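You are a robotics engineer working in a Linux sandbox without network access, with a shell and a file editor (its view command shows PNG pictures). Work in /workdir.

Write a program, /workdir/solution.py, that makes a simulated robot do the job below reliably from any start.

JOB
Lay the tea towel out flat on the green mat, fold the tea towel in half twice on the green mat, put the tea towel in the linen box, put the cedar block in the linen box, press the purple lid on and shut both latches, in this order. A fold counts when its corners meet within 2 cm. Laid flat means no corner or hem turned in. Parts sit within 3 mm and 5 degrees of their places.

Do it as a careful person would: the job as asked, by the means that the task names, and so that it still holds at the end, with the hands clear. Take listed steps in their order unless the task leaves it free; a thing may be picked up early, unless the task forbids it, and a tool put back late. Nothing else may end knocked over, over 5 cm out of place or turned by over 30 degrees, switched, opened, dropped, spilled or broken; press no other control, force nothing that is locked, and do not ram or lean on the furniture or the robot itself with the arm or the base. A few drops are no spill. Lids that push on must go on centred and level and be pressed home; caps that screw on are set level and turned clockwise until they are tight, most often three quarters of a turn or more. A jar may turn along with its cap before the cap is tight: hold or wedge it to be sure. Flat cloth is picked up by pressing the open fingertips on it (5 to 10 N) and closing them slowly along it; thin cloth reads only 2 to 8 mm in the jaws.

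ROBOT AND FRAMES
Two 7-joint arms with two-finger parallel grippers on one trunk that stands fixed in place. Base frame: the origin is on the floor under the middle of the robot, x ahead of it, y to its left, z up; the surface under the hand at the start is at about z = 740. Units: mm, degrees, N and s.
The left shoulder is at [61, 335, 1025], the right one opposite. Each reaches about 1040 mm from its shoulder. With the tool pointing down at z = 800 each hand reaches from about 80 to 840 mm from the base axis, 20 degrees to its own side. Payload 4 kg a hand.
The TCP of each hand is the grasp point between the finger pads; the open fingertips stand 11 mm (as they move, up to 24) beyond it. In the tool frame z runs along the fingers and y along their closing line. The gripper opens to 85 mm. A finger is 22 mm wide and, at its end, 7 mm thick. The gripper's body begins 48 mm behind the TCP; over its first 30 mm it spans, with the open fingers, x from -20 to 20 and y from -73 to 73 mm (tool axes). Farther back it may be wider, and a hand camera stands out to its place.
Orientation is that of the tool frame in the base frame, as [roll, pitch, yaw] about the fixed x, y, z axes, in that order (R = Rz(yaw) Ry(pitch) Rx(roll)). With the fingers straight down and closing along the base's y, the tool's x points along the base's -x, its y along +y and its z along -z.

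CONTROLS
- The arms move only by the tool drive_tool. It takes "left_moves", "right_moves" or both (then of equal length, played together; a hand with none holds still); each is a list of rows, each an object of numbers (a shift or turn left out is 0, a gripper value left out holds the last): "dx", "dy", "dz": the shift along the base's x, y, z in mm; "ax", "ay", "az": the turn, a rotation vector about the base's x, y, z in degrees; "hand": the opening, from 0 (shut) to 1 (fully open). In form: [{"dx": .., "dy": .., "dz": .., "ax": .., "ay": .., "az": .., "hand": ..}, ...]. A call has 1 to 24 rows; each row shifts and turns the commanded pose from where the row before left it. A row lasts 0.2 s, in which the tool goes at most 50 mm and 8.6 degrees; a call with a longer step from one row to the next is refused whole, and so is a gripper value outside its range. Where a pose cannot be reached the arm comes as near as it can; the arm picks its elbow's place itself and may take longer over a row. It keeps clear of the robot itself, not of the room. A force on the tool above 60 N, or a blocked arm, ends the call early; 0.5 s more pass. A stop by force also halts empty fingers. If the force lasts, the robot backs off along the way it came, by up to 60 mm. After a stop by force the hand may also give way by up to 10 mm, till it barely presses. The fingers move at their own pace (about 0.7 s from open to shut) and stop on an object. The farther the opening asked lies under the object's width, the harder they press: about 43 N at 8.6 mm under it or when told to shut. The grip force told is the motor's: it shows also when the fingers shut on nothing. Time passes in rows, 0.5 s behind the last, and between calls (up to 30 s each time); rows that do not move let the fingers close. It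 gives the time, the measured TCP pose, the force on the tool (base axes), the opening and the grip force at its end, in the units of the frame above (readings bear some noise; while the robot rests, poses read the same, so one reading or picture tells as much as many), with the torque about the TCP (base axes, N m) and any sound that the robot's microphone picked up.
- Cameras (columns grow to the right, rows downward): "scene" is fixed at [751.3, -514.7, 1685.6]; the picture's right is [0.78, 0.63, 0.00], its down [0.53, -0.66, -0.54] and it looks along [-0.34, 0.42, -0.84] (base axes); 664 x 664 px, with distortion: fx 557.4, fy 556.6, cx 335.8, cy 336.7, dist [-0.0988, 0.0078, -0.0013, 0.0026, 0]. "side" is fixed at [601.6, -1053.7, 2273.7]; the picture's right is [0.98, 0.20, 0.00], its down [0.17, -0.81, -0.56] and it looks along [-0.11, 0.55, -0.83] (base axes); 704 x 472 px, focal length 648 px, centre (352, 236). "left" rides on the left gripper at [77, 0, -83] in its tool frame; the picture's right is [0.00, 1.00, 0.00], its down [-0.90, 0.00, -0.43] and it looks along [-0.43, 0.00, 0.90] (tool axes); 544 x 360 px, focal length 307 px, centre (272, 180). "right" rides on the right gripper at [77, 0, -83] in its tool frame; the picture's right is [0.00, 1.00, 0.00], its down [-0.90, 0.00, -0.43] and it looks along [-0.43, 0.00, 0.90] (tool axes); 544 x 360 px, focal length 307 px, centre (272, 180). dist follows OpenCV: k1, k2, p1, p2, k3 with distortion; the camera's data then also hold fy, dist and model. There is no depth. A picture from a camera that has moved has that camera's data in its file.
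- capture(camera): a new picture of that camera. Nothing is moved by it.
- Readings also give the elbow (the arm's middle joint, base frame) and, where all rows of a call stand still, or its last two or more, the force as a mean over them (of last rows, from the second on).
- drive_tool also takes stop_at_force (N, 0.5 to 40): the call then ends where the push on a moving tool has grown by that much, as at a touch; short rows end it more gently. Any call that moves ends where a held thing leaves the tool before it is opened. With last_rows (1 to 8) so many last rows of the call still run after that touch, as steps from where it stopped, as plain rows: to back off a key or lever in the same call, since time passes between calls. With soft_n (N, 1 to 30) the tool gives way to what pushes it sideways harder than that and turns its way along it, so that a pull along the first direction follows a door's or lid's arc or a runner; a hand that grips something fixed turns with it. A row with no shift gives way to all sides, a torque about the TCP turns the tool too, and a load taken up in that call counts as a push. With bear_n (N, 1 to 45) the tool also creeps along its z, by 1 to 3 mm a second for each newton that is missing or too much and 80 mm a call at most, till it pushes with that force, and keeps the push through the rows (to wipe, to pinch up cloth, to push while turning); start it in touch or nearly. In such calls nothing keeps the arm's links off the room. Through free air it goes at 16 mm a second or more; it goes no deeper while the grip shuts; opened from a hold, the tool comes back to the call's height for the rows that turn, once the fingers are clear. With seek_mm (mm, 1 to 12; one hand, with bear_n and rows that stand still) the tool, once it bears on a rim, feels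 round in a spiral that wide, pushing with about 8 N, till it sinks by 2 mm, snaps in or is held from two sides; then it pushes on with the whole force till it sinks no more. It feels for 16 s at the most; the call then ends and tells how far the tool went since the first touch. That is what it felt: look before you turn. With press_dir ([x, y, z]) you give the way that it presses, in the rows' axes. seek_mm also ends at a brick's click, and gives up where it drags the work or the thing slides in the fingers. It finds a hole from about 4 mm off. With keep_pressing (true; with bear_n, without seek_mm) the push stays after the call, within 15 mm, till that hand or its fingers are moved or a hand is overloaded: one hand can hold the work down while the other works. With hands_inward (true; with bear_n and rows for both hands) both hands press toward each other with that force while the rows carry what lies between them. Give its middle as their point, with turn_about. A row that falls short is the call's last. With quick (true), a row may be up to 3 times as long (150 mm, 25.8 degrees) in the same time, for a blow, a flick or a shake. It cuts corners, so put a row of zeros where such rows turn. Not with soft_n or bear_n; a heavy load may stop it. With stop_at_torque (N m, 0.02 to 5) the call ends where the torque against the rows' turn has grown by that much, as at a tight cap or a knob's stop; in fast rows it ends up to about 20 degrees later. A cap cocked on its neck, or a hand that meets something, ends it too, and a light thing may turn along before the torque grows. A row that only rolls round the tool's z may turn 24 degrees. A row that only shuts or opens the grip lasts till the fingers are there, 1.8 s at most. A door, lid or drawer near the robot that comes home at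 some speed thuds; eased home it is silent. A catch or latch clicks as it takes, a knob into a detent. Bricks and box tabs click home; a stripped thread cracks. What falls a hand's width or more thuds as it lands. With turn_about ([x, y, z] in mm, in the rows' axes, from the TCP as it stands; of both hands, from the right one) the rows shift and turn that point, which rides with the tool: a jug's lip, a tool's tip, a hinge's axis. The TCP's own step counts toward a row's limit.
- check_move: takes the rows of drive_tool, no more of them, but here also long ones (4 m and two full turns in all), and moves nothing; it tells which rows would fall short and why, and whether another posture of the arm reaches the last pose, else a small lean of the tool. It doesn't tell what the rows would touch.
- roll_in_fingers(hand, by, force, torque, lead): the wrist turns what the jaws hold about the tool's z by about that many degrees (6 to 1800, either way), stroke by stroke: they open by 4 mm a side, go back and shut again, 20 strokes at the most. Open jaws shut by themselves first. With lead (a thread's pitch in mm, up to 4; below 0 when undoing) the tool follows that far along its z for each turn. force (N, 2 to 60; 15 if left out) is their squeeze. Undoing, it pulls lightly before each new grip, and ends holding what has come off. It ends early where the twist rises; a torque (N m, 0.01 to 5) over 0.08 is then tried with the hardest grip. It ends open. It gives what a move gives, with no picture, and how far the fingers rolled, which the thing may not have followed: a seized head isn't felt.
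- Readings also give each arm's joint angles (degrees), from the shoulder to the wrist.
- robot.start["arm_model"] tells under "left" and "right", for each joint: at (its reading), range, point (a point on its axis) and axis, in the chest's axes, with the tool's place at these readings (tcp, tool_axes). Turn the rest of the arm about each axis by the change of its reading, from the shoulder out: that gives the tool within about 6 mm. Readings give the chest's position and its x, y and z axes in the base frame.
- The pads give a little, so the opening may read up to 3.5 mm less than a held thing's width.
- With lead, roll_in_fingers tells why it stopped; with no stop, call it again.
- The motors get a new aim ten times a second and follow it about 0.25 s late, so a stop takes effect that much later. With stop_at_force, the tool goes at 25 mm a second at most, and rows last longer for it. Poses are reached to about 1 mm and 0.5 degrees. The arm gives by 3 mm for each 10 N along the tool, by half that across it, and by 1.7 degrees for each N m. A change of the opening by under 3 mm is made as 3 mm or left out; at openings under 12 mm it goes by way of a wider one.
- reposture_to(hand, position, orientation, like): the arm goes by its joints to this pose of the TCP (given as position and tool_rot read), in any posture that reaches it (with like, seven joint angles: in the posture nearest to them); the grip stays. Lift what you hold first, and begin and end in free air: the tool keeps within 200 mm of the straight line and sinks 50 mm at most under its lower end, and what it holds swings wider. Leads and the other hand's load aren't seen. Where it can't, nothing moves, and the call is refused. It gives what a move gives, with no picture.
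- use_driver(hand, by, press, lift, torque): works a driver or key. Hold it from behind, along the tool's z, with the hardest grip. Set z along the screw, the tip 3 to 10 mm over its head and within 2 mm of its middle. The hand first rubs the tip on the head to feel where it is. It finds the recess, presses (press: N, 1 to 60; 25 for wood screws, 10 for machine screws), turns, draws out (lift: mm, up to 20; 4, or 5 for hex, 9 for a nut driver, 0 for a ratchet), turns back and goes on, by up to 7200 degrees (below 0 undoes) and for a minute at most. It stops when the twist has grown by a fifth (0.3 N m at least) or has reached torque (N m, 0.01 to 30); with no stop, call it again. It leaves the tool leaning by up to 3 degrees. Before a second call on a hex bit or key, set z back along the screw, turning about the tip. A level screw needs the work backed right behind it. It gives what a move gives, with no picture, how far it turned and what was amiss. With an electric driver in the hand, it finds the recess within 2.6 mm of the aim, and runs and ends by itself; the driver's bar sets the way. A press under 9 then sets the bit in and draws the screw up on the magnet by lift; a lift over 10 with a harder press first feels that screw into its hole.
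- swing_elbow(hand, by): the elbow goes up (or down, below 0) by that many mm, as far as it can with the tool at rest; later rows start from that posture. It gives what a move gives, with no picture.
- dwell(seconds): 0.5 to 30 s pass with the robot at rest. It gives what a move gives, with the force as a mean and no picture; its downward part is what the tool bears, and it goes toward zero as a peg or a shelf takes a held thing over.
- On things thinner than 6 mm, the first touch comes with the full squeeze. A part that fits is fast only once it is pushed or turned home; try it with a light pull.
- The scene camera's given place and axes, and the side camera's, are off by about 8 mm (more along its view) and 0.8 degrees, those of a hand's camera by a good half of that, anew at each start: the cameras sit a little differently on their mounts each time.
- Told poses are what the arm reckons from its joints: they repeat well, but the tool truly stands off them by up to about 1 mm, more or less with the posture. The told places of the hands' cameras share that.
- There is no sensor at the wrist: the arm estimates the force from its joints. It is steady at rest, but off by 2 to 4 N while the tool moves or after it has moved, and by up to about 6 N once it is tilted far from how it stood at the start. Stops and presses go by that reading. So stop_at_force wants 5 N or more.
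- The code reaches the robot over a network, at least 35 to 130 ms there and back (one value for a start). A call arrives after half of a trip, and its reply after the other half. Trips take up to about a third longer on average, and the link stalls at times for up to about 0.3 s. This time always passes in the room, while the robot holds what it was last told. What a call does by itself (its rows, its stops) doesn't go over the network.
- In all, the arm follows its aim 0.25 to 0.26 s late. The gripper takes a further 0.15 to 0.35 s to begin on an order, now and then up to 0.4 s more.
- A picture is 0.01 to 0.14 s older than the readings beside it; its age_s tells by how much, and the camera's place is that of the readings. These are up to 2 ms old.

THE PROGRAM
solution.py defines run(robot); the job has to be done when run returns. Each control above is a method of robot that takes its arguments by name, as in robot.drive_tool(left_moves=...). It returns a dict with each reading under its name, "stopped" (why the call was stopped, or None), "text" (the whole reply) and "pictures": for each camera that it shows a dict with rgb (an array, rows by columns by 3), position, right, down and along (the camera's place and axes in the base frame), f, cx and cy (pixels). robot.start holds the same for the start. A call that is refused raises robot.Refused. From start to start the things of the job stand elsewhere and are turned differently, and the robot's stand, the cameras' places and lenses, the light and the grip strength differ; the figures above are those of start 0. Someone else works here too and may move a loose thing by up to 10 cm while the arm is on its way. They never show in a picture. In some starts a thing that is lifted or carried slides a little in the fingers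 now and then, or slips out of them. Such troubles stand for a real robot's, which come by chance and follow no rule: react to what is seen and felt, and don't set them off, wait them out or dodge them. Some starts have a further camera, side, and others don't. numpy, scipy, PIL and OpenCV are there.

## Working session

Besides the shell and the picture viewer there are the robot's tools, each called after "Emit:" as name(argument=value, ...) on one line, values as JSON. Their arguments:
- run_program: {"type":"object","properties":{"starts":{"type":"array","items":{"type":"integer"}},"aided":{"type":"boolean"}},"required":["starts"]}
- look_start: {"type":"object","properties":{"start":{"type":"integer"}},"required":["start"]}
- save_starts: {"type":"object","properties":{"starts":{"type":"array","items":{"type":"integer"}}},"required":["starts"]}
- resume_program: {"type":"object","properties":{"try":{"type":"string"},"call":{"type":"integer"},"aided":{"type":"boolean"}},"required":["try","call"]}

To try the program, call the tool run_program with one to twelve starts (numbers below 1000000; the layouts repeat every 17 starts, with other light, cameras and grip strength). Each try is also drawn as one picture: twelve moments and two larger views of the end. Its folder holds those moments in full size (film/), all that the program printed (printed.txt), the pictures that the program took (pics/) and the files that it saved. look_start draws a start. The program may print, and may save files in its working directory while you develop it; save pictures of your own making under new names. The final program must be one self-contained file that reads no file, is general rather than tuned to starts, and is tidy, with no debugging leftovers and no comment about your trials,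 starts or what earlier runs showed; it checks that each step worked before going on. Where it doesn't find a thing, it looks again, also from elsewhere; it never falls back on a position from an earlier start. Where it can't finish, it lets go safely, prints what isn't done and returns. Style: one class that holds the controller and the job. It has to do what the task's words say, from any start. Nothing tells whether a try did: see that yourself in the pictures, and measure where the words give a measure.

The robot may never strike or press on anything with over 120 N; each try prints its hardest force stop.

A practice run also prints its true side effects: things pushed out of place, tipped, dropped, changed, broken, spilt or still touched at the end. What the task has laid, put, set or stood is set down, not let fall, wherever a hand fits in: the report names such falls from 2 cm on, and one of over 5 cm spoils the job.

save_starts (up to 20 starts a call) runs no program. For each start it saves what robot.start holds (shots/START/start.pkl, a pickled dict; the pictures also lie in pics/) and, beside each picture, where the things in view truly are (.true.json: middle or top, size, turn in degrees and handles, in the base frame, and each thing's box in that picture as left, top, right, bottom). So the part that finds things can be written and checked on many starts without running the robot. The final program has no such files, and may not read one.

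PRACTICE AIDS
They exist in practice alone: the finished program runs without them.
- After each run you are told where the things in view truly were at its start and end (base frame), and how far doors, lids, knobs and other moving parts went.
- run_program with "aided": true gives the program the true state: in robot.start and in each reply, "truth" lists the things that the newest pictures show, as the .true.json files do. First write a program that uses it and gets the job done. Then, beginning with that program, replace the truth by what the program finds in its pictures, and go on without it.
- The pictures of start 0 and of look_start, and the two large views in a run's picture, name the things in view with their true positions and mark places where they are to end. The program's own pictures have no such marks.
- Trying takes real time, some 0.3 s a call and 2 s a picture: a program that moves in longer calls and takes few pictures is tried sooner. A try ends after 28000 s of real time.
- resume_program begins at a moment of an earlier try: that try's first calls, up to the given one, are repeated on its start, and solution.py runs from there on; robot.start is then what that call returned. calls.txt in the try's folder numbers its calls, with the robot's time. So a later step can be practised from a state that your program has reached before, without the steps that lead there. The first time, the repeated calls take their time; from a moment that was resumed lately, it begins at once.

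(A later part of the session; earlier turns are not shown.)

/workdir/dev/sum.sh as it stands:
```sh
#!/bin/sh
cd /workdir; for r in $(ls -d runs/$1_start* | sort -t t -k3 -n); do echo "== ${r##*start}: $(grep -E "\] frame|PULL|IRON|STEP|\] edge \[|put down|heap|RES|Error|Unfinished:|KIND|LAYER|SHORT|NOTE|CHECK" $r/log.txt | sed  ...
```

```bash
cd /workdir && cat src/60_things.py src/70_pack.py src/75_lid.py
```

```text
    # ---------------------------------------------------------------- seeing the box, the lid and the block

    def patches(self, picture, kind, z, near=None, half=230):
        """The patches of a colour on a level plane, round a place or all over the table, largest first.
        Each has its points, its area, its rectangle, and the tones that lie round it."""
        pitch = 2.0 if near is None else 0.5 if half < 120 else 1.0
        xy = self.grid((580, 0), (440, 720), pitch) if near is None else self.grid(near[:2], (half, half), pitch)
        tone, seen = self.sample(picture, xy, z)
        found = []
        for blob in self.blobs(self.shows(kind, tone) & seen, 3 if near is None else 5):
            gap = cv2.distanceTransform((~blob).astype(np.uint8), cv2.DIST_L2, 3) * pitch
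            middle, angle, size = self.rectangle(xy[blob])
            found.append(dict(points=xy[blob], area=blob.sum() * pitch ** 2, middle=middle, angle=angle, size=size,
                              around=tone[(gap > 5) & (gap < 18) & seen], whole=seen[gap < 3].all()))
        return [patch for patch in found if len(patch['around'])]

    def see_block(self, picture, near=None, half=230, z=TABLE_Z):
        """The block's x, y and heading, or None."""
        for patch in self.patches(picture, 'cedar', z + BLOCK_SIZE[2] * 0.6, near, half):
            warm = np.mean(patch['around'][:, 0] > 0.3)
            if patch['whole'] and 36 < patch['size'][0] < 76 and 800 < patch['area'] < 3300 and warm < 0.06:
                return np.r_[patch['middle'], patch['angle']]
        return None

    def see_lid(self, picture, near=None, half=260):
        """The lid's x, y and heading, roughly and from its outline, or None."""
        for patch in self.patches(picture, 'lid', TABLE_Z + 30, near, half):
            if np.all(np.abs(patch['size'] / LID_SIZE - 1.1) < 0.35) and patch['area'] > 35000:
                return np.r_[patch['middle'], patch['angle']]
        return None

    def lid_outline(self, picture, near):
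        """The rays to the edge of the lid-coloured patch that lies at a place."""
        tone = cv2.GaussianBlur(picture['tone'], (0, 0), 1) - self.white[picture['camera']]
        mask = self.shows('lid', tone)
        middle = self.project(picture, np.r_[near[:2], TABLE_Z + 40])[0]
        blobs = [blob for blob in self.blobs(mask & (picture['free'] > 0)) if blob.sum() > 8000]
        if not blobs:
            return np.zeros((0, 3))
        blob = min(blobs, key=lambda blob: norm(np.argwhere(blob).mean(0)[::-1] - middle))
        edge = max(cv2.findContours(blob.astype(np.uint8), cv2.RETR_EXTERNAL, cv2.CHAIN_APPROX_NONE)[0], key=len)[::3, 0]
        clear = cv2.erode(picture['free'] * ~self.shows('purple', tone), np.ones((9, 9), np.uint8), borderValue=0)
        return self.rays(picture, edge[clear[edge[:, 1], edge[:, 0]] > 0])

    def fit_lid(self, pictures, near):
        """The lid's pose, at the middle of its handle's top, fitted to its outline in pictures from two places."""
        views = [(self.camera_frame(picture)[0], self.lid_outline(picture, near)) for picture in pictures]

        def misses(lid):
            axes, off = tool_axes(lid[3], lid[4:]), []
            for place, rays in views:
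                start, ways = (place - lid[:3]) @ axes, rays @ axes
                over = np.array([np.abs(start[:2] + ways[:, :2] * (depth - start[2]) / ways[:, 2:])
                                 for depth in (4, HANDLE_HEIGHT)]) - np.array(LID_SIZE) / 2 + LID_ROUNDING
                outside = np.linalg.norm(np.maximum(over, 0), axis=2) + np.minimum(over.max(2), 0) - LID_ROUNDING
                off.append(outside.min(0))
            return np.concatenate(off)

        if min(len(rays) for _, rays in views) < 60:
            return None
        lid = np.r_[near[:2], TABLE_Z + 40, near[2], 0, 0]
        for scale in (10, 3, 1):
            lid = least_squares(misses, lid, loss='cauchy', f_scale=scale, x_scale='jac').x
        return lid if np.median(np.abs(misses(lid))) < 3 and norm(lid[4:]) < 40 else None

    def see_handle(self, picture, lid):
        """The lid's pose set right, in its own plane, by where its darker handle shows; None if that doesn't."""
        xy, normal = self.grid(lid[:2], (90, 90), 0.5), tool_axes(lid[3], lid[4:])[:, 2]
        z = lid[2] - (xy - lid[:2]) @ normal[:2] / normal[2]
        tone, seen = self.sample(picture, xy, z)
        mask = self.shows('lid', tone) & seen
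        if mask.sum() < 20000:
            return None
        green = cv2.GaussianBlur(tone[..., 1], (0, 0), 1)
        pale, deep = np.percentile(green[mask], [65, 6])
        for blob in self.blobs(mask & (green < pale + 0.45 * min(deep - pale, -0.15)), 7)[:1]:
            middle, _, size = self.rectangle(xy[blob])
            if np.all(np.abs(size - HANDLE_SIZE) < (16, 9)):
                turn = wrap(heading(np.linalg.eigh(np.cov(xy[blob].T))[1][:, 1]) - lid[3], 180)
                return lid + np.r_[middle - lid[:2], (lid[:2] - middle) @ normal[:2] / normal[2], turn, 0, 0]
        return None

    def see_box(self, picture, near=None, half=230):
        """The box's x, y and heading, from its two open latches, or None."""
        latches = [patch for patch in self.patches(picture, 'purple', LATCH_Z, near, half)
                   if 65 < patch['size'][0] < 118 and patch['size'][1] < 55]
        for one, two in itertools.combinations(latches, 2):
            line = one['middle'] - two['middle']
            across = all(abs(wrap(latch['angle'] - heading(line), 180)) > 65 for latch in (one, two))
            if not across or abs(norm(line) - 2 * LATCH_REACH + 28) > 30:
                continue
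            ends = []
            for latch, way in ((one, unit(line)), (two, -unit(line))):
                out, aside = (latch['points'] @ turn2(heading(way))).T
                edge = np.percentile(out, 98)
                ends.append(turn2(heading(way)) @ [edge, np.percentile(aside[out > edge - 14], [3, 97]).mean()])
            return np.r_[np.mean(ends, 0), wrap(heading(ends[0] - ends[1]), 180)]
        return None

    def look_at(self, hand, place, height, yaw=None):
        """Takes a picture of a place from above, or from as near to that as the hand reaches."""
        yaw = self.bearing(hand, place) + 180 if yaw is None else yaw
        for lower, tilt in ((0, 0), (0, -10), (40, -15), (80, -25), (0, 15), (0, 30), (0, 0)):
            pose = self.view_pose(hand, np.r_[place[:2], TABLE_Z], height - lower, yaw, tilt)
            if self.reaches(hand, pose[:3], pose[4:]):
                break
        self.go({hand: pose}, opening={hand: 0})
        return self.shoot(hand)

    def guesses(self, name, see):
        """Where to look for a thing: where it was last seen, where the fixed cameras show it, and then everywhere."""
        if name in self.places:
            yield self.places[name]
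        yield from [place for place in map(see, self.first_pictures) if place is not None][:1]
        self.go({})
        for camera in set(self.robot.start['pictures']) - set(SIDE):
            place = see(self.shoot(camera))
            if place is not None:
                yield place
        for y, x in itertools.product((350, 0, -350), (420, 700)):
            place = see(self.look_at(self.nearer_hand((x, y)), (x, y), 450))
            if place is not None:
                yield place

    def find(self, name, see, height, yaw=None):
        """Finds a thing and measures its place with a hand's camera."""
        for guess in self.guesses(name, see):
            hand = self.nearer_hand(guess)
            picture = self.look_at(hand, guess, height, yaw and yaw * SIDE[hand])
            place = see(picture, guess)
            if place is None and (guess := see(picture)) is not None:
                place = see(self.look_at(hand, guess, height, yaw and yaw * SIDE[hand]), guess)
            if place is not None:
                self.places[name] = place
                return place
        raise Unfinished(f'the {name} was not found')
    # ---------------------------------------------------------------- the block

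    def find_box(self):
        return self.find('box', self.see_box, 370, 90)

    def plan_block(self, block, box):
        """The hand, its poses for taking the block and for setting it down, and the width that it grips.
        Both poses lean alike, across the closing line, so the block comes down as flat as it lay."""
        for slope, hand in itertools.product(range(0, 42, 3), SIDE):
            for turn, width in ((0, BLOCK_SIZE[1]), (180, BLOCK_SIZE[1]), (90, BLOCK_SIZE[0]), (270, BLOCK_SIZE[0])):
                height = 3 + 11 * math.sin(math.radians(slope))
                poses = [self.at_tip(hand, np.r_[xy, z + height], way + 180, toward(way) * slope, width) for xy, z, way in
                         ((block[:2], TABLE_Z, block[2] + turn), (box[:2], TABLE_Z + 4, self.bearing(hand, box)))]
                if abs(self.winding(hand, block, poses[0][3])) < 100 and all(
                        self.reaches(hand, pose[:3] + [0, 0, dz], pose[4:]) for pose in poses for dz in (0, 110)):
                    return hand, *poses, width
        raise Unfinished('the block is out of reach')

    def take_block(self, box):
        """Picks the block up; returns the plan for it, or None if it is not in the hand."""
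        block = self.find('block', self.see_block, 330)
        for _ in range(3):
            hand, take, put, width = self.plan_block(block, box)
            self.go({hand: shifted(take, dz=110)}, opening={hand: width + 32})
            self.travel({hand: self.backed(take, 45)})
            seen = self.see_block(self.shoot(hand), block, 70)
            if seen is None:
                return None
            moved, block = norm(seen[:2] - block[:2]) + abs(wrap(seen[2] - block[2], 180)) / 2, seen
            if moved < 8:
                break
        self.move({hand: take}, step=20)
        self.grip([hand], 0)
        self.lift([hand], 25, step=20)
        self.trace('block', [hand])
        if abs(self.opening(hand) - width + 2) < 6:
            return hand, put, width
        self.let_go(hand, width + 32)
        return None

    @staticmethod
    def backed(pose, distance):
        """The pose drawn back along the fingers."""
        return shifted(pose, *(-distance * tool_axes(pose[3], pose[4:])[:, 2]))

    def let_go(self, hand, width):
        """Sets down what the hand holds, opens the hand and lifts it clear."""
        if self.opening(hand) > 1:
            self.lift([hand], TABLE_Z + 20 - self.pose(hand)[2], step=5, stop_at_force=6)
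        self.grip([hand], width)
        self.travel({hand: self.level(hand)})

    def block_in_box(self, box):
        picture = self.look_at(self.nearer_hand(box), box, 370, SIDE[self.nearer_hand(box)] * 90)
        return any(patch['area'] > 700 and np.all(np.abs((patch['middle'] - box[:2]) @ turn2(box[2])) < (115, 85))
                   for patch in self.patches(picture, 'cedar', TABLE_Z + 30, box))

    def pack_block(self):
        for _ in range(5):
            box = self.find_box()
            plan = self.take_block(box)
            if plan is None:
                continue
            hand, put, width = plan
            if self.go({hand: shifted(put, dz=110)}, loaded=True) and self.opening(hand) > width / 2:
                self.move({hand: shifted(put, dz=45)}, step=25)
                self.let_go(hand, width + 14)
            if self.block_in_box(box):
                return
        raise Unfinished('the cedar block is not in the box')

    # ---------------------------------------------------------------- the lid

    def find_lid(self):
        for _ in range(3):
            near = self.find('lid', self.see_lid, 450, 90)
            hand = self.nearer_hand(near)
            lid = self.fit_lid([self.look_at(hand, near[:2] + [x, 0], 450, SIDE[hand] * 90) for x in (-60, 70)], near)
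            self.say('lid', lid)
            if lid is not None:
                lid[4:] *= norm(lid[4:]) > 3
                return lid
        raise Unfinished('it does not show how the lid lies')

    def lid_grip(self, hand, lid):
        """The pose of a hand that holds the lid by its handle."""
        yaw = lid[3] + 180 * (abs(self.winding(hand, lid, lid[3])) > 90)
        return self.backed(self.aim(hand, lid[:3], yaw, lid[4:]), finger_length(HANDLE_SIZE[1]) - 3.5)

    def can_hold_lid(self, hand, lid):
        pose = self.lid_grip(hand, lid)
        return all(self.reaches(hand, self.backed(pose, distance)[:3], pose[4:]) for distance in (0, 100))

    def take_lid(self, hand, lid):
        """Grips the lid's handle after a last look from close by; tells whether it is between the fingers."""
        for _ in range(3):
            self.go({hand: self.backed(self.lid_grip(hand, lid), 100)}, opening={hand: 36})
            seen = self.see_handle(self.shoot(hand), lid)
            self.say('handle', seen, lid)
            if seen is None:
                return False
            moved, lid = norm(seen[:2] - lid[:2]), seen
            if moved < 4:
                break
        pose = self.lid_grip(hand, lid)
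        self.move({hand: self.backed(pose, 14)}, step=25)
        self.move({hand: self.backed(pose, -25)}, step=3, stop_at_force=5)
        self.grip([hand], 0)
        self.trace('gripped', [hand])
        return self.holds_lid(hand)

    def holds_lid(self, hand):
        return abs(self.opening(hand) - HANDLE_SIZE[1]) < 5

    def lid_slide(self, hand):
        """How far the held lid sits off the fingers' middle, along the tool's x axis."""
        pose, plane = self.pose(hand), self.grid((60, 0), (32, 30), 0.5)
        points = pose[:3] + np.insert(plane, 2, 20, axis=2) @ tool_axes(pose[3], pose[4:]).T
        green = cv2.GaussianBlur(self.sample(self.shoot(hand), points[..., :2], points[..., 2])[0][..., 1], (0, 0), 1)
        for blob in self.blobs(green < np.percentile(green, [8, 75]).mean(), 9)[:1]:
            return np.percentile(plane[blob][:, 0], 99) - HANDLE_SIZE[0] / 2
        return 0.0

    def carry_lid(self, hand, goal):
        """Sets the gripped lid down at the goal, a level pose of the lid, allowing for any slide in the fingers.
        Where it stays up on a rim, it is tried a little to each side."""
        start, pose = self.pose(hand), self.lid_grip(hand, goal)
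        height = max(start[2] + 18 + 100 * math.sin(math.radians(norm(start[4:]))), pose[2] + 26)
        self.lift([hand], 12, step=6)
        self.move({hand: [np.r_[start[:2], height, start[3:]], np.r_[pose[:2], height, pose[3:]], shifted(pose, dz=22)]}, step=25)
        for offset in ((0, 0), (-3, 0), (3, 0), (0, -3), (0, 3), (-5.5, 0), (5.5, 0)):
            if not self.holds_lid(hand):
                break
            there = shifted(pose, *(toward(pose[3]) * self.lid_slide(hand) + turn2(goal[3]) @ offset))
            self.move({hand: shifted(there, dz=20)})
            self.move({hand: shifted(there, dz=-8)}, step=2, stop_at_force=8)
            self.say('lid down', offset, self.pose(hand)[2] - pose[2])
            if self.pose(hand)[2] < pose[2] + 4.5 or goal[2] < RIM_Z - 10 or offset == (5.5, 0):
                break
            self.move({hand: shifted(there, dz=20)}, step=8)
        self.grip([hand], 42)
        self.lift([hand], 60)

    def measure_box(self):
        """The box's place as the mean of two opposite views, whose errors cancel."""
        for _ in range(3):
            box = self.find_box()
            hand = self.nearer_hand(box)
            views = [self.see_box(self.look_at(hand, box, 310, SIDE[hand] * yaw), box) for yaw in (90, 270)]
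            if all(view is not None for view in views) and norm(views[0][:2] - views[1][:2]) < 6:
                return views[0] + np.r_[views[1][:2] - views[0][:2], wrap(views[1][2] - views[0][2], 180)] / 2
        return box

    def press_lid(self, hand, lid):
        """Presses on the middle of the lid; tells whether that then lies as low as it does when it is home."""
        pose = self.at_tip(hand, lid[:3], self.lid_grip(hand, lid)[3], (0, 0), 0)
        self.go({hand: shifted(pose, dz=60)}, opening={hand: 0})
        self.move({hand: shifted(pose, dz=10)})
        self.drive({hand: [{}] * 12}, bear_n=32, press_dir=[0, 0, -1])
        self.trace('press', [hand])
        height = self.pose(hand)[2] - finger_length(0)
        self.lift([hand], 80)
        return height < LID_HOME_Z + 5.5

    def put_lid_on(self):
        """Brings the lid on to the box and presses it home. A lid that lies where the hand at the box cannot take it
        level goes on to the mat first."""
        box = self.places['box']
        hand = self.nearer_hand(box)
        for _ in range(16):
            lid = self.find_lid()
            level = norm(lid[4:]) < 3
            on_box = level and lid[2] > RIM_Z - 10 and norm(lid[:2] - box[:2]) < 12
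            if on_box and self.press_lid(hand, lid):
                self.places['lid'] = lid[[0, 1, 3]]
                return
            if on_box or level and lid[2] < TABLE_Z + 30 and self.can_hold_lid(hand, lid):
                box = self.measure_box()
                carrier, goal = hand, np.r_[box[:2], LID_HOME_Z, box[2], 0, 0]
            else:
                carrier = hand if self.can_hold_lid(hand, lid) else other(hand)
                goal = np.r_[self.on_mat(-10, 10, HANDLE_HEIGHT), self.mat[2], 0, 0]
            if self.take_lid(carrier, lid):
                self.carry_lid(carrier, goal)
                self.places['lid'] = goal[[0, 1, 3]]
            else:
                self.grip([carrier], 42)
        raise Unfinished('the lid is not on the box')

    # ---------------------------------------------------------------- the latches

    def latch_way(self, hand, place, out):
        """Poses along which the side of the shut fingers comes down beside a latch, lifts it by its tip and swings it
        over the lid."""
        arc = [(190, 130), (190, 19), (178, 19), (178, 34), (176, 45), (171, 54), (164, 61), (157, 65), (151, 66)]
        across = toward(wrap(heading(out), 180) - SIDE[hand] * 90)
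        for slope in sorted(range(-9, 52, 3), key=lambda slope: abs(slope - 7)):
            way = [self.at_tip(hand, np.r_[place + out * (reach + 11), TABLE_Z + z], wrap(heading(out), 180) + 180, across * slope, 0)
                   for reach, z in arc]
            if all(self.reaches(hand, pose[:3], pose[4:]) for pose in way):
                return way
        raise Unfinished('a latch is out of reach')

    def see_latch(self, picture, lid, out):
        """How far a latch stands out from the lid's middle, and where along it the fingers have the most room."""
        plane, turn = self.grid((185, 0), (55, 66)), turn2(heading(out))
        tone, _ = self.sample(picture, lid[:2] + plane @ turn.T, LID_HOME_Z + 5)
        reach = max((plane[blob][:, 0].max() for blob in self.blobs(self.shows('purple', tone))[:1]), default=0)
        tone, _ = self.sample(picture, lid[:2] + plane @ turn.T, TABLE_Z + 32)
        clutter = plane[(tone[..., 0] > 0.4) & (plane[..., 0] > 175) & (plane[..., 0] < 222)][:, 1]
        aside = min((0, -18, 18, -33, 33), key=lambda aside: np.sum(np.abs(clutter - aside) < 32) // 40)
        return reach, lid[:2] + turn @ [0, aside]

    def hold_box(self, hand, lid):
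        """Leaves a hand pressing on the lid, so that the light box stays in its place; tells whether it does."""
        tip = np.r_[lid[:2] + turn2(wrap(lid[3], 180)) @ [35, SIDE[hand] * 52], LID_HOME_Z - 3]
        lean = self.least_lean(hand, tip + [0, 0, 90])
        if lean is None:
            raise Unfinished('the box is out of reach')
        pose = self.at_tip(hand, tip, self.bearing(hand, tip) + SIDE[hand] * 315, lean, 0)
        self.send({other(hand): self.rest_pose(other(hand))}, opening=0)
        if not self.send({hand: shifted(pose, dz=60)}, opening=0):
            return False
        self.raise_elbows(SIDE)
        self.move({hand: shifted(pose, dz=10)})
        pressed = self.drive({hand: [{}] * 10}, bear_n=26, press_dir=[0, 0, -1], keep_pressing=True)
        self.say('hold', self.pose(hand) - pose); self.trace('hold')
        return pressed and np.all(np.abs(self.pose(hand) - pose)[:3] < (15, 15, 9))

    def shut_latch(self, hand, place, out, hangs):
        """Swings a latch up if it hangs open, and pushes it home."""
        way, inward = self.latch_way(hand, place, out), [*map(float, -out), 0.0]
        if (self.travel({hand: [self.level(hand), shifted(way[0], dz=50), shifted(way[1], dz=75)]})
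                and self.move({hand: way[1] if hangs else way[-3]}, step=5, stop_at_force=8)):
            if hangs:
                self.move({hand: way[2]}, step=3, stop_at_force=6)
                self.drive({hand: [{}] * 4}, bear_n=6, press_dir=inward)
                rise = [self.row(a, a + (b - a) / 4) for a, b in zip(way[2:], way[3:]) for _ in range(4)]
                self.drive({hand: rise}, bear_n=6, press_dir=inward)
                self.trace('risen', [hand])
            self.drive({hand: [{}] * 8}, bear_n=14, press_dir=inward)
            self.trace('pushed', [hand])
            self.move({hand: shifted(self.pose(hand), *(out * 15), 5)})
        self.travel({hand: self.level(hand)})

    def shut_latches(self):
        """Shuts the latches. They count as home when they look it and the box stood still while they were pushed."""
        lid = np.insert(self.places['lid'], 2, LID_HOME_Z)
        hand, held_at = self.nearer_hand(lid), None
        for _ in range(6):
            picture = self.look_at(hand, lid, 380, SIDE[hand] * 90)
            seen = self.see_handle(picture, np.r_[lid[:2], LID_HOME_Z, lid[3], 0, 0])
            if seen is None:
                lid = self.find_lid()
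                continue
            lid = seen
            latches = [(*self.see_latch(picture, lid, out), out) for out in (toward(lid[3]), -toward(lid[3]))]
            self.say('latches', latches[0][0], latches[1][0], latches[0][1] - lid[:2]); self.tl()
            if held_at is not None and norm(lid[:2] - held_at) < 7 and all(reach < LATCH_SHUT for reach, _, _ in latches):
                return
            if self.hold_box(other(hand), lid):
                held_at = lid[:2]
                for reach, place, out in latches:
                    self.shut_latch(hand, place, out, reach > LATCH_SHUT)
            self.lift([other(hand)], 70)
            self.send({other(hand): self.rest_pose(other(hand))})
        raise Unfinished('the latches are not both shut')
```

```bash
cd /workdir && sh dev/sum.sh 059 700; echo; sh dev/sum.sh 060 600; nproc; free -g | head -2
```

```text
== 1: 26 done find the mat a|31 heap|d6 l50 s82|K3|d3 l2 s101|182 FLAT|224 F1 True|RES1 [5,19]|226 CHECK [285,202] 97|254 F2 True|RES2 [6,5,9,14,14]|258 CHECK [206,142] 95|295 IN True|301 CHECK stripes 3741 3741 [148,42]|RES3 [20,10,19,46,46]|301 done lay the tea to|333 done put the cedar |NOTE stopped in row 16 (left hand):|SHORT right|417 done press the lid |NOTE stopped in row 12 (left hand):|NOTE stopped in row 2 (left hand): |SHORT right|SHORT right|SHORT right|SHORT left|SHORT left|520 done shut both latc|
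== 2: 17 done find the mat a|21 heap|d7 l80 s78|K3|d6 l2 s100|171 FLAT|216 F1 True|RES1 [4,6]|219 CHECK [286,202] 97|248 F2 True|RES2 [2,153,7,152,153]|253 CHECK [210,146] 91|253 CHECK [210,146] 91|NOTE stopped in row 2 (right hand):|d14 l61 s84|    if s.now['time_s'] > s.limit: raise TimeoutError|TimeoutError|
== 3: 26 done find the mat a|30 heap|d14 l54 s80|K3|d2 l2 s101|177 FLAT|219 F1 True|RES1 [5,3]|222 CHECK [282,201] 98|251 F2 True|RES2 [4,3,9,12,12]|254 CHECK [201,141] 97|294 IN True|SHORT right|SHORT right|314 CHECK stripes 2799 2799 [144,42]|RES3 [25,15,4,13,25]|314 done lay the tea to|345 done put the cedar |NOTE stopped in row 13 (left hand):|SHORT right|430 done press the lid |SHORT left|488 done shut both latc|
== 5: 35 done find the mat a|39 heap|d10 l55 s82|K3|d4 l9 s101|I|d9 l7 s102|K3|d6 l8 s100|226 FLAT|SHORT right|SHORT right|269 F1 True|RES1 [5,18]|271 CHECK [284,202] 98|299 F2 True|RES2 [152,9,66,206,206]|303 CHECK [206,186] 74|303 CHECK [206,186] 74|d14 l47 s93|K3|d12 l31 s90|K3|d7 l5 s101|    if s.now['time_s'] > s.limit: raise TimeoutError|TimeoutError|
== 7: 24 done find the mat a|28 heap|d5 l50 s84|K3|d4 l2 s102|164 FLAT|200 F1 True|RES1 [4,7]|202 CHECK [286,203] 98|229 F2 True|RES2 [5,12,7,17,17]|234 CHECK [208,146] 96|272 IN True|SHORT right|SHORT right|SHORT left|SHORT right|290 CHECK stripes 3345 3345 [140,41]|RES3 [11,2,32,41,42]|290 done lay the tea to|322 done put the cedar |SHORT right|405 done press the lid |SHORT left|462 done shut both latc|
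== 8: 38 done find the mat a|42 heap|d15 l20 s97|K3|d2 l7 s101|197 FLAT|233 F1 True|RES1 [3,4]|236 CHECK [287,201] 97|264 F2 True|RES2 [4,2,13,16,16]|267 CHECK [204,142] 98|306 IN True|313 CHECK stripes 3608 3555 [153,40]|RES3 [56,3,4,56,57]|313 done lay the tea to|344 done put the cedar |SHORT right|436 done press the lid |SHORT left|493 done shut both latc|
== 9: 23 done find the mat a|26 heap|d11 l77 s79|K3|d2 l19 s100|P|d2 l26 s100|K3|d10 l49 s85|K3|d10 l18 s98|K3|d2 l49 s89|K3|d7 l50 s89|K3|d27 l30 s88|d13 l57 s80|    if s.now['time_s'] > s.limit: raise TimeoutError|TimeoutError|
== 11: 24 done find the mat a|29 heap|d10 l62 s77|K3|d6 l12 s102|I|d2 l6 s102|206 FLAT|242 F1 True|RES1 [22,15]|245 CHECK [294,203] 95|d35 l58 s82|K3|d5 l32 s92|K3|d8 l43 s92|K3|d8 l34 s92|K3|d7 l34 s91|    if s.now['time_s'] > s.limit: raise TimeoutError|TimeoutError|
== 12: 19 done find the mat a|23 heap|d9 l63 s79|K3|d2 l10 s101|P|d2 l3 s101|194 FLAT|237 F1 True|RES1 [7,17]|239 CHECK [284,202] 97|265 F2 True|RES2 [5,10,10,12,12]|269 CHECK [203,146] 96|304 IN True|317 CHECK stripes 3304 3304 [142,41]|RES3 [20,14,22,44,44]|317 done lay the tea to|347 done put the cedar |NOTE stopped in row 1 (left hand): |NOTE stopped in row 6 (right hand):|SHORT right|499 done press the lid |NOTE stopped in row 9 (right hand):|SHORT right|SHORT right|SHORT right|NOTE stopped in row 1 (left hand): |NOTE stopped in row 2 (left hand): |SHORT right|SHORT right|SHORT right|NOTE stopped in row 1 (left hand): |SHORT right|SHORT right|SHORT right|NOTE stopped in row 1 (left hand): |NOT
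== 14: 16 done find the mat a|20 heap|d9 l54 s83|K3|d4 l12 s98|I|d10 l6 s99|K3|d4 l2 s101|I|d3 l3 s101|221 FLAT|271 F1 True|RES1 [8,13]|274 CHECK [285,202] 98|305 F2 True|RES2 [172,11,17,163,172]|309 CHECK [205,156] 90|309 CHECK [205,156] 90|387 put down ['left']|d18 l94 s71|K3|d7 l4 s101|I|d7 l2 s102|K3|d4 l0 s102|I|I|d2 l1 s101|    if s.now['time_s'] > s.limit: raise TimeoutError|TimeoutError|
== 22: 16 done find the mat a|21 heap|d9 l53 s81|K3|d13 l15 s99|K3|d6 l5 s102|I|d4 l-3 s102|K3|d3 l-1 s103|246 FLAT|293 F1 True|RES1 [6,4]|297 CHECK [286,204] 98|326 F2 True|RES2 [3,5,9,14,14]|330 CHECK [204,143] 98|368 IN True|374 CHECK stripes 3538 3538 [155,45]|RES3 [44,24,7,24,45]|374 done lay the tea to|407 done put the cedar |SHORT right|488 done press the lid |SHORT left|546 done shut both latc|
== 33: 38 done find the mat a|42 heap|d16 l63 s77|K3|d2 l11 s100|P|d2 l1 s102|193 FLAT|236 F1 True|RES1 [4,4]|239 CHECK [286,204] 98|270 F2 True|RES2 [2,3,10,12,12]|274 CHECK [207,146] 96|312 IN True|328 CHECK stripes 3781 3166 [142,102]|RES2 [83,42,64,132,132]|387 put down ['right']|d15 l65 s92|    if s.now['time_s'] > s.limit: raise TimeoutError|TimeoutError|

== 1: 27 done find the mat a|31 heap|d12 l59 s81|K3|d4 l2 s101|I|d3 l1 s101|196 FLAT|248 F1 True|RES1 [6,20]|252 CHECK [285,201] 98|280 F2 True|RES2 [5,11,20,25,29]|284 CHECK [204,145] 96|323 IN True|331 CHECK stripes 3360 3318 [143,40]|RES3 [13,15,25,31,36]|331 done lay the tea to|363 done put the cedar |SHORT right|450 done press the lid |SHORT left|517 done shut both latc|
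== 2: 25 done find the mat a|30 heap|d11 l55 s82|K3|d12 l16 s99|K3|d12 l27 s95|K3|d2 l13 s101|P|d3 l15 s101|K3|d5 l8 s100|307 FLAT|342 F1 True|RES1 [8,3]|344 CHECK [286,202] 97|372 F2 True|RES2 [28,8,61,28,61]|377 CHECK [321,214] 54|377 CHECK [321,214] 54|    if s.now['time_s'] > s.limit: raise TimeoutError|TimeoutError|
== 3: 25 done find the mat a|29 heap|d12 l58 s81|K3|d2 l7 s102|192 FLAT|236 F1 True|RES1 [4,4]|239 CHECK [283,202] 98|270 F2 True|RES2 [6,14,14,19,24]|274 CHECK [205,131] 97|274 CHECK [205,131] 97|315 put down ['left']|359 put down ['left']|410 put down ['left']|    if s.now['time_s'] > s.limit: raise TimeoutError|TimeoutError|
== 5: 34 done find the mat a|38 heap|d5 l63 s80|K3|d7 l10 s100|I|d10 l7 s102|K3|d4 l6 s100|I|d4 l5 s100|250 FLAT|288 F1 True|RES1 [29,11]|292 CHECK [285,201] 98|322 F2 True|RES2 [34,15,32,24,34]|326 CHECK [202,158] 96|326 CHECK [202,158] 96|NOTE stopped in row 2 (right hand):|    if s.now['time_s'] > s.limit: raise TimeoutError|TimeoutError|
== 6: 21 done find the mat a|26 heap|d11 l59 s81|K3|d3 l21 s99|K3|d2 l12 s99|P|d2 l1 s100|241 FLAT|286 F1 True|RES1 [26,4]|289 CHECK [286,201] 98|320 F2 True|RES2 [45,11,39,24,45]|324 CHECK [201,160] 95|324 CHECK [201,160] 95|d13 l52 s79|    if s.now['time_s'] > s.limit: raise TimeoutError|TimeoutError|
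== 7: 24 done find the mat a|29 heap|d7 l52 s83|K3|d9 l0 s101|I|d9 l4 s101|P|d8 l2 s102|K3|d2 l4 s102|247 FLAT|289 F1 True|RES1 [6,6]|292 CHECK [285,203] 98|323 F2 True|RES2 [15,5,21,16,21]|327 CHECK [207,138] 90|327 CHECK [207,138] 90|d23 l49 s82|    if s.now['time_s'] > s.limit: raise TimeoutError|TimeoutError|
== 8: 37 done find the mat a|41 heap|d8 l61 s79|K3|d5 l1 s101|190 FLAT|227 F1 True|RES1 [6,8]|231 CHECK [285,202] 98|259 F2 True|RES2 [2,24,9,25,25]|263 CHECK [215,146] 92|263 CHECK [215,146] 92|303 put down ['left']|NOTE stopped in row 2 (right hand):|d21 l76 s77|    if s.now['time_s'] > s.limit: raise TimeoutError|TimeoutError|
== 9: 22 done find the mat a|26 heap|d3 l60 s82|K3|d2 l7 s102|I|d10 l2 s102|K3|d2 l0 s103|I|d2 l-0 s103|246 FLAT|283 F1 True|RES1 [7,13]|286 CHECK [287,203] 97|317 F2 True|RES2 [23,14,39,11,39]|321 CHECK [204,158] 96|321 CHECK [204,158] 96|d12 l49 s85|    if s.now['time_s'] > s.limit: raise TimeoutError|TimeoutError|
== 11: 24 done find the mat a|29 heap|d11 l83 s74|K3|d9 l3 s101|I|d10 l3 s101|K3|d7 l1 s102|I|d4 l-1 s103|K3|d9 l-0 s103|I|d9 l-1 s104|K3|d3 l3 s102|I|d3 l2 s103|341 FLAT|378 F1 True|RES1 [27,12]|382 CHECK [286,204] 98|413 F2 True|RES2 [40,14,31,26,40]|417 CHECK [205,160] 95|417 CHECK [205,160] 95|    if s.now['time_s'] > s.limit: raise TimeoutError|TimeoutError|
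== 12: 19 done find the mat a|24 heap|d3 l59 s83|K3|d4 l4 s101|I|d3 l5 s101|178 FLAT|224 F1 True|RES1 [3,5]|227 CHECK [283,201] 98|LAYER LEFT ['left'] [2]|LAYER LEFT ['left'] [0]|LAYER LEFT ['left'] [0]|273 F2 False|273 put down ['right']|RES1 [22,3]|288 CHECK [240,182] 78|d12 l57 s82|    if s.now['time_s'] > s.limit: raise TimeoutError|TimeoutError|
== 14: 16 done find the mat a|20 heap|d8 l45 s83|K3|d11 l21 s95|K3|d5 l7 s98|P|d3 l8 s101|207 FLAT|242 F1 True|RES1 [29,18]|245 CHECK [287,201] 98|274 F2 True|RES2 [33,16,31,23,33]|278 CHECK [202,158] 95|278 CHECK [202,158] 95|    if s.now['time_s'] > s.limit: raise TimeoutError|TimeoutError|
== 16: 38 done find the mat a|43 heap|127 put down ['left']|d10 l46 s93|K3|d7 l3 s102|I|d4 l2 s102|308 FLAT|345 F1 True|RES1 [6,29]|348 CHECK [285,203] 98|379 F2 True|RES2 [6,34,15,26,34]|382 CHECK [210,162] 89|382 CHECK [210,162] 89|NOTE stopped in row 10 (left hand):|399 put down []|    if s.now['time_s'] > s.limit: raise TimeoutError|TimeoutError|
2
               total        used        free      shared  buff/cache   available
Mem:               3           0           3           0           0           3
```

```bash
cd /workdir && cat dev/t_f1.py; python3 dev/t_f1.py 056 057 058 059 060 2>&1 | cut -c1-200; for s in 5 6 11 14 16 9 7; do echo == $s; grep -E "IRON|PULL|TURN|look_at_mat" runs/060_start$s/log.txt | cut -c1-150 | tail -n 9 | head -n 7; done
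```

```text
import re,glob,sys,json,numpy as np
# fold 1: right-hand corners (far, near) and left-hand corners at FLAT, and the result
for run in sys.argv[1:]:
  for r in sorted(glob.glob(f'runs/{run}_*')):
    txt=open(r+'/log.txt').read(); parts=txt.split('STEP FLAT')
    for a,b in zip(parts,parts[1:]):
        res=re.search(r'RES1 (\[.*?\])',b)
        if not res: continue
        i,c=re.findall(r'cap (\d+) \w+ look_at_mat (\[\[\S+) ',a)[-1]; c=np.array(json.loads(c)); m=c.mean(0)
        k=[int(np.argmax((c-m)[:,:2]@v)) for v in ([1,-1],[-1,-1],[1,1],[-1,1])]
        e=np.array(json.loads(re.findall(r'look_at_mat (\[\[\S+) ',b[:res.start()])[-1]))
        acts=''.join(x[0] for x in re.findall(r'\] (TURN|IRON|PULL)',a[-6000:]))
        g=re.findall(r'gaps (\[.*?\])',a)
        print(r[5:],i,acts[-5:],'FR',k[0],c[k[0],2]-744,'NR',k[1],c[k[1],2]-744,'FL',c[k[2],2]-744,'NL',c[k[3],2]-744,g and g[-1],'| far b-t',(e[k[0]]-e[k[2]]).tolist(),'near',(e[k[1]]-e[k[3]]).tolist())
056_start1 20 T FR 2 3 NR 1 1 FL 0 NL 0 [] | far b-t [1, -5, -1] near [2, -4, 0]
056_start10 24 TT FR 1 0 NR 2 4 FL 6 NL 1 [] | far b-t [-3, -5, -3] near [-5, -4, -5]
056_start16 20 T FR 2 10 NR 1 2 FL 0 NL 0 [] | far b-t [1, -4, -1] near [4, -1, -1]
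056_start3 24 TT FR 1 15 NR 2 11 FL 8 NL 10 [] | far b-t [-1, -3, -9] near [-6, 2, -14]
056_start56 33 TTTTP FR 1 0 NR 2 0 FL 6 NL 10 [] | far b-t [-2, -5, -6] near [-10, 6, -10]
056_start6 21 TP FR 2 13 NR 1 0 FL 0 NL 0 [] | far b-t [5, -1, -2] near [3, 1, -1]
056_start68 30 TPTTP FR 2 9 NR 1 0 FL 14 NL 3 [] | far b-t [20, 3, -17] near [3, -2, -2]
059_start1 21 T FR 2 4 NR 1 0 FL 0 NL 0 [1.6, 3.5, 1.5, 1.6] | far b-t [2, -19, 3] near [5, -3, -1]
059_start11 21 TI FR 2 11 NR 1 20 FL 0 NL 1 [0.1, 2.2, 1.0, 1.0] | far b-t [15, -1, -2] near [17, 15, -1]
059_start12 22 TP FR 2 6 NR 1 0 FL 12 NL 4 [0.5, 0.0, 2.0, 2.5] | far b-t [7, -1, -16] near [2, -3, -6]
059_start14 27 TITI FR 1 2 NR 2 8 FL 8 NL 8 [1.8, 0.0, 0.7, 0.5] | far b-t [-5, -1, -7] near [-7, -1, -12]
059_start2 20 T FR 2 4 NR 1 0 FL 7 NL 5 [0.5, 1.0, 0.7, 0.5] | far b-t [6, -2, -2] near [2, -2, -4]
059_start22 30 TTIT FR 2 11 NR 1 0 FL 0 NL 1 [0.0, 4.5, 1.0, 2.8] | far b-t [4, 0, -2] near [3, -5, -2]
059_start3 21 T FR 2 9 NR 1 1 FL 0 NL 0 [0.0, 3.5, 1.0, 2.0] | far b-t [3, 1, -2] near [5, -2, -2]
059_start33 22 TP FR 2 5 NR 1 0 FL 0 NL 0 [1.0, 1.0, 0.7, 0.5] | far b-t [4, -2, -1] near [4, -1, -1]
059_start5 26 TIT FR 1 4 NR 2 0 FL 0 NL 10 [3.6, 2.0, 0.5, 1.1] | far b-t [-5, -3, -1] near [15, -2, -10]
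059_start7 21 T FR 2 7 NR 1 5 FL 1 NL 2 [0.5, 0.5, 1.0, 1.0] | far b-t [6, -4, -1] near [2, -2, -3]
059_start8 21 T FR 2 11 NR 1 2 FL 0 NL 0 [1.9, 2.9, 1.0, 1.0] | far b-t [4, -2, -1] near [3, 2, 0]
060_start1 22 TI FR 2 7 NR 1 0 FL 11 NL 0 [1.0, 0.0, 2.0, 1.1] | far b-t [10, -3, -18] near [6, -1, -2]
060_start11 38 ITITI FR 1 16 NR 2 6 FL 14 NL 8 [2.0, 1.4, 3.6, 3.4] | far b-t [-16, -17, -14] near [-3, -2, -12]
060_start12 22 TI FR 2 0 NR 1 0 FL 0 NL 0 [0.0, 4.1, 1.4, 0.7] | far b-t [5, 0, -2] near [3, -1, -2]
060_start14 26 TTP FR 1 14 NR 2 8 FL 1 NL 12 [3.2, 1.6, 3.6, 2.1] | far b-t [-22, -18, -8] near [-11, -4, -14]
060_start16 27 TI FR 3 15 NR 0 0 FL 13 NL 0 [0.0, 0.5, 1.5, 2.8] | far b-t [-15, -19, -17] near [2, -6, -1]
060_start2 34 TTTPT FR 1 2 NR 2 2 FL 5 NL 0 [0.5, 2.1, 1.1, 1.1] | far b-t [-2, -6, -6] near [-2, -3, 0]
060_start3 21 T FR 2 16 NR 1 2 FL 0 NL 1 [0.5, 1.0, 2.1, 0.5] | far b-t [4, -1, -2] near [3, -2, -3]
060_start5 27 TITI FR 1 16 NR 2 0 FL 0 NL 8 [1.4, 2.2, 1.5, 1.6] | far b-t [-22, -19, -1] near [-8, -3, -8]
060_start6 26 TTP FR 1 16 NR 2 5 FL 0 NL 0 [1.1, 3.2, 1.6, 0.5] | far b-t [-17, -19, -6] near [-3, 2, -2]
060_start7 27 TIPT FR 1 13 NR 2 7 FL 10 NL 0 [3.4, 2.1, 1.5, 0.7] | far b-t [-4, -4, -4] near [-6, -1, -1]
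060_start8 21 T FR 2 10 NR 1 2 FL 0 NL 0 [1.6, 3.5, 2.0, 0.5] | far b-t [6, 0, -6] near [6, -1, -2]
060_start9 26 TITI FR 1 0 NR 2 0 FL 14 NL 9 [2.2, 3.5, 3.6, 1.0] | far b-t [0, -5, -5] near [-5, -4, -12]
== 5
[190s 525r] IRON left [618.8, 230.7] 12.7
[204s 542r] cap 22 left look_at_mat [[344,223,746],[358,-170,747],[622,-166,757],[609,215,744]] 1.0 757.0
[204s 543r] TURN -1 [([345.0, 227.0], 0.38), ([359.0, -169.0], 0.4)]
[238s 621r] cap 26 left look_at_mat [[619,227,744],[628,-154,760],[365,-182,744],[351,210,754]] 1.0 760.0
[238s 622r] IRON left [346.0, 218.0] 4.6
[250s 637r] cap 27 left look_at_mat [[619,227,744],[628,-154,760],[365,-182,744],[347,213,752]] 1.0 760.0
[292s 736r] cap 31 left look_at_mat [[630,110,745],[608,91,744],[349,107,745],[357,110,753]] 0.5 757.0
== 6
[156s 445r] TURN -1 [([323.0, 161.0], 0.29), ([345.0, -235.0], 0.35)]
[193s 531r] cap 21 left look_at_mat [[269,197,749],[247,-197,744],[523,-210,744],[517,173,761]] 1.0 761.0
[193s 532r] TURN -1 [([270.0, 197.0], 0.29), ([249.0, -198.0], 0.38)]
[226s 606r] cap 25 left look_at_mat [[517,178,744],[525,-207,762],[269,-234,750],[243,158,744]] 1.0 762.0
[226s 607r] PULL -1 [-141.0, 98.7] [-126.0, -175.2] [-6.5, -0.0] [-21.5, -0.1]
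[241s 630r] cap 26 left look_at_mat [[515,175,744],[523,-211,760],[256,-233,749],[243,158,744]] 1.0 760.0
[289s 741r] cap 30 left look_at_mat [[526,61,750],[509,42,744],[250,60,744],[253,58,746]] 0.5 756.0
== 11
[281s 744r] cap 32 left look_at_mat [[348,228,744],[345,-166,744],[617,-168,748],[613,212,744]] 1.0 756.0
[281s 745r] IRON left [628.6, 228.8] 13.5
[295s 775r] cap 33 left look_at_mat [[367,249,744],[360,-142,744],[631,-150,747],[632,233,744]] 1.0 757.0
[295s 775r] TURN -1 [([367.0, 251.0], 0.0), ([357.0, -143.0], 0.3)]
[330s 865r] cap 37 left look_at_mat [[615,223,758],[605,-158,760],[344,-166,750],[351,224,754]] 1.0 760.0
[330s 866r] IRON left [342.9, 229.0] 5.4
[341s 886r] cap 38 left look_at_mat [[615,223,758],[605,-158,760],[344,-166,750],[347,228,752]] 1.0 760.0
== 14
[158s 467r] cap 21 left look_at_mat [[367,180,747],[395,-198,744],[635,-184,754],[625,174,744]] 0.9 761.0
[158s 468r] TURN -1 [([369.0, 182.0], 0.36), ([378.0, -213.0], 0.0)]
[191s 535r] cap 25 left look_at_mat [[626,166,754],[604,-207,759],[346,-217,752],[360,172,756]] 1.0 759.0
[191s 536r] PULL 1 [131.5, 109.8] [130.0, -114.3] [16.0, 3.9] [17.5, -4.1]
[207s 556r] cap 26 left look_at_mat [[631,178,745],[616,-208,758],[358,-214,752],[361,170,756]] 1.0 758.0
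[245s 637r] cap 30 left look_at_mat [[630,62,752],[608,44,744],[350,57,744],[361,61,758]] 0.5 758.0
[278s 737r] cap 36 left look_at_mat [[335,65,749],[365,59,763],[352,54,744],[366,63,746]] 0.3 764.0
== 16
[135s 360r] cap 15 left look_at_mat [[330,-86,744],[495,128,748],[317,255,744],[405,55,747]] 0.5 778.0
[252s 668r] cap 22 left look_at_mat [[575,-141,749],[573,199,745],[305,215,744],[320,-158,744]] 0.9 770.0
[252s 668r] TURN -1 [([305.0, 214.0], 0.25), ([307.0, -166.0], 0.0)]
[291s 770r] cap 26 left look_at_mat [[313,-175,744],[292,218,744],[566,226,757],[562,-158,760]] 1.0 760.0
[291s 770r] IRON right [582.2, -167.3] 9.5
[308s 793r] cap 27 left look_at_mat [[313,-175,744],[292,218,744],[566,226,757],[572,-162,759]] 1.0 759.0
[348s 880r] cap 31 left look_at_mat [[304,105,748],[302,111,749],[576,111,761],[561,92,744]] 0.5 761.0
== 9
[183s 526r] IRON left [529.5, 178.5] 6.0
[198s 543r] cap 21 left look_at_mat [[269,199,744],[263,-192,754],[528,-199,757],[530,180,744]] 1.0 757.0
[198s 544r] TURN -1 [([270.0, 199.0], 0.26), ([261.0, -194.0], 0.41)]
[234s 629r] cap 25 left look_at_mat [[515,178,758],[518,-210,744],[243,-215,744],[249,173,756]] 1.0 758.0
[234s 630r] IRON left [244.0, 182.0] 6.0
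[246s 645r] cap 26 left look_at_mat [[515,178,758],[518,-210,744],[243,-215,744],[245,178,753]] 1.0 758.0
[286s 736r] cap 30 left look_at_mat [[522,60,759],[522,55,754],[248,54,744],[253,58,756]] 0.5 759.0
== 7
[186s 558r] IRON left [525.3, 178.4] 12.8
[200s 575r] cap 22 left look_at_mat [[252,184,744],[244,-210,747],[518,-216,747],[524,165,753]] 1.0 754.0
[200s 576r] PULL 1 [128.5, 111.1] [129.0, -109.5] [19.0, 2.6] [18.5, -2.5]
[214s 596r] cap 23 left look_at_mat [[260,180,744],[258,-210,745],[531,-217,746],[535,168,753]] 1.0 753.0
[214s 596r] TURN -1 [([259.0, 183.0], 0.35), ([256.0, -210.0], 0.39)]
[247s 677r] cap 27 left look_at_mat [[517,176,754],[524,-212,757],[258,-229,751],[243,159,744]] 1.0 757.0
[292s 792r] cap 31 left look_at_mat [[527,63,751],[523,59,747],[247,58,744],[253,59,745]] 0.5 754.0
```

```bash
cd /workdir && grep -E "cap (2[6-9]|3[0-9]|4[0-2]) |swept|covered|side |\] (up|over|in) " runs/060_start1/log.txt | cut -c1-260 | head -40; cat dev/t_caps.py | head -30
```

```text
[69s 190r] cap 12 right look_beside [[444,323,929],[469,155,744],[476,-24,744],[452,278,771]] 0.3 943.0
[107s 318r] cap 14 right look_beside [[558,280,763],[381,-30,744],[600,-185,750],[403,153,748]] 0.6 777.0
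[134s 406r] taut L [292,189,1085,180,0,0] z=1085.4 F=[0.9,-2.6,1.2] w=2.5 g=42 j=[-10,-5,-36,103,-3,81,-25] R [288,-130,1084,-180,-1,-1] z=1084.1 F=[1.5,4.3,-1.2] w=2.5 g=42 j=[49,0,8,100,0,81,-41] in row 5 (right hand): the force
[163s 469r] swept L [410,196,768,88,3,0] z=768.2 F=[-3.9,0.1,10.8] w=6.8 g=7 j=[6,37,-20,122,34,23,37] R [421,-169,768,-82,3,0] z=767.8 F=[-3.2,1.8,10.6] w=6.5 g=6 j=[19,37,-7,118,13,22,60] 
[169s 498r] taut L [290,218,1057,90,0,0] z=1057.4 F=[1.1,-4.2,-0.1] w=2.5 g=42 j=[-17,-7,-36,109,-4,76,71] R [290,-158,1057,-90,0,0] z=1057.3 F=[0.7,5.5,1.3] w=1.9 g=42 j=[18,-1,-17,106,0,75,54] in row 4 (left hand): the force 
[237s 644r] taut L [568,226,976,180,-1,0] z=976.2 F=[-0.7,0.4,0.7] w=2.5 g=41 j=[-7,36,-33,75,19,74,-25] R [313,225,977,-181,0,0] z=976.6 F=[2.7,1.0,-0.1] w=2.8 g=4 j=[63,45,-6,51,4,83,-68] in row 3 (left hand): the force 
[252s 676r] cap 26 left look_at_mat [[301,112,746],[307,111,744],[583,104,744],[573,107,762]] 0.5 762.0
[256s 681r] cap 27 left look_close [[301,112,746],[307,111,744],[583,104,744],[573,107,762]] 0.5 762.0
[256s 681r] side left [584.9, 100.0] [582.9, 101.5]
[256s 682r] cap 28 right look_close [[301,112,746],[307,111,744],[583,104,744],[573,107,762]] 0.5 762.0
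[256s 683r] side right [584.0, -50.9] [578.0, -47.3]
[264s 701r] swept L [546,101,769,90,-5,-1] z=768.7 F=[-0.2,4.0,10.6] w=6.5 g=10 j=[6,56,-32,79,28,56,45] R [541,-47,768,-270,-5,0] z=767.8 F=[3.0,-1.2,7.0] w=5.9 g=11 j=[38,54,19,76,-21,57,-104] 
[266s 711r] cap 29 left layer_left [[312,111,744],[309,109,744],[509,102,798],[511,104,835]] 0.4 835.0
[266s 711r] covered left 0
[266s 712r] cap 30 right layer_left [[312,111,744],[309,109,744],[509,103,798],[511,104,835]] 0.4 835.0
[266s 712r] covered right 0
[273s 741r] cap 31 scene sprung [[312,113,744],[309,109,744],[316,105,764],[293,107,745]] 0.3 774.0
[284s 771r] cap 32 left look_at_mat [[312,113,744],[309,109,744],[286,102,753],[292,107,744]] 0.3 766.0
[289s 779r] cap 33 right look_at [[312,113,744],[309,109,744],[286,102,753],[292,107,744]] 0.3 766.0
[294s 785r] cap 34 left look_close [[312,113,744],[309,109,744],[286,102,753],[292,107,744]] 0.3 766.0
[294s 785r] side left [304.7, 111.2] [303.7, 107.7]
[294s 786r] cap 35 right look_close [[312,113,744],[309,109,744],[286,102,753],[292,107,744]] 0.3 766.0
[294s 787r] side right [409.0, 112.2] [406.0, 112.7]
[303s 818r] swept L [302,72,769,181,6,-10] z=769.2 F=[1.4,4.8,12.4] w=8.7 g=42 j=[40,32,-5,135,0,1,-45] R [416,76,771,-180,-22,-10] z=771.0 F=[-1.0,-0.7,10.3] w=5.9 g=20 j=[50,65,16,54,-21,86,-33] 
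[305s 834r] cap 36 left layer_left [[320,35,800],[329,50,797],[295,37,822],[298,35,811]] 0.2 837.0
[305s 834r] covered left 0
[305s 835r] cap 37 right layer_left [[320,35,800],[329,50,797],[295,37,822],[298,35,811]] 0.2 837.0
[305s 835r] covered right 14
[308s 853r] cap 38 scene up [[321,-13,999],[331,2,998],[295,-15,1021],[298,-15,1009]] 0.1 1037.0
[308s 853r] up L [302,-16,1025,180,6,0] z=1025.1 F=[3.2,-1.0,0.1] w=3.7 g=42 j=[60,14,3,94,4,68,-59] R [416,-14,1023,-179,-22,-1] z=1023.2 F=[0.3,2.7,-0.4] w=3.7 g=41 j=[41,38,16,61,-19,101,-27] 
[312s 876r] cap 39 scene over [[313,-285,997],[329,-293,996],[311,-259,1019],[311,-261,1008]] 0.1 1032.0
[312s 876r] over L [310,-264,1023,90,0,-6] z=1022.8 F=[0.8,-0.3,0.9] w=3.1 g=42 j=[60,46,-17,42,10,86,18] R [310,-377,1022,-270,0,22] z=1022.1 F=[0.8,2.7,1.0] w=3.7 g=42 j=[9,1,44,115,-19,77,-48] 
[320s 924r] in L [543,-261,788,90,5,-12] z=787.6 F=[0.3,-0.1,0.0] w=3.1 g=42 j=[44,70,-16,36,12,61,36] R [545,-376,786,-270,0,22] z=786.0 F=[0.1,2.2,0.7] w=3.7 g=43 j=[2,50,34,93,-52,65,-32] 
[320s 926r] cap 40 scene in [[548,-285,765],[565,-293,766],[544,-256,783],[545,-260,772]] 0.2 798.0
[330s 945r] cap 41 right look_at [[588,-277,748],[592,-288,754],[594,-259,765],[588,-252,753]] 0.3 776.0
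[331s 948r] cap 42 right look_at [[588,-277,748],[592,-288,754],[594,-259,765],[588,-252,753]] 0.3 776.0
import sys,re; sys.path.insert(0,'/workdir/dev')
from off import *
# t_caps.py RUN size ncols start:cap ... : look_at_mat from above, other pictures raw
run=sys.argv[1]; size=int(sys.argv[2]); n=int(sys.argv[3]); ims=[]
for a in sys.argv[4:]:
  s,caps=a.split(':'); s=int(s); r=glob.glob(f'runs/{run}_start{s}')[0]; j=job(s)
  for i in map(int,caps.split(',')):
    c=pickle.load(open(f'{r}/c{i:03d}.pkl','rb')); p=dev(j,c); T=tr(c,'tea towel'); H=size*3//4
    if c['tag']=='look_at_mat':
        mid=np.array(j.mat[:2]); half=170
        xy=j.grid(mid,(half,half*4/3),half*2/H); im=draw(j,p,None,745,None,xy).copy()
        for k,q in enumerate(T['own_corners'] if T else []):
            u=((np.array(q[:2])-xy[0,0])/(half*2/H))[::-1].astype(int); cv2.circle(im,tuple(map(int,u)),2,(255,0,0),-1); cv2.putText(im,str(k),(int(u[0])+3,int(u[1])),0,.35,(255,255,0),1)
    elif c['cam'] in ('scene','side'):
        u,v=project(c,[np.add(T['centre'],[0,0,10]) if T else [j.mat[0],j.mat[1],800]])[0].astype(int); b=np.pad(c['rgb'],((200,200),(200,200),(0,0))); im=b[v+200-105:v+200+105,u+200-140:u+200+140]
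    else: im=c['rgb'][:,32:512]
    im=cv2.resize(im,(size,H),interpolation=cv2.INTER_AREA if im.shape[1]>size else cv2.INTER_CUBIC)
    im=np.clip(im*(200/max(1,np.percentile(im,92))),0,255).astype(np.uint8); cv2.putText(im,f"{s}:{i} {c['tag']}",(3,14),0,.45,(255,255,0),1); ims.append(im)
ims+=[ims[0]*0]*(-len(ims)%n)
save('v/a.png',sheet(ims,n))
```

```bash
cd /workdir && python3 dev/t_caps.py 060 400 3 1:32,36,37,38,40,42
```

```text
(no output)
```

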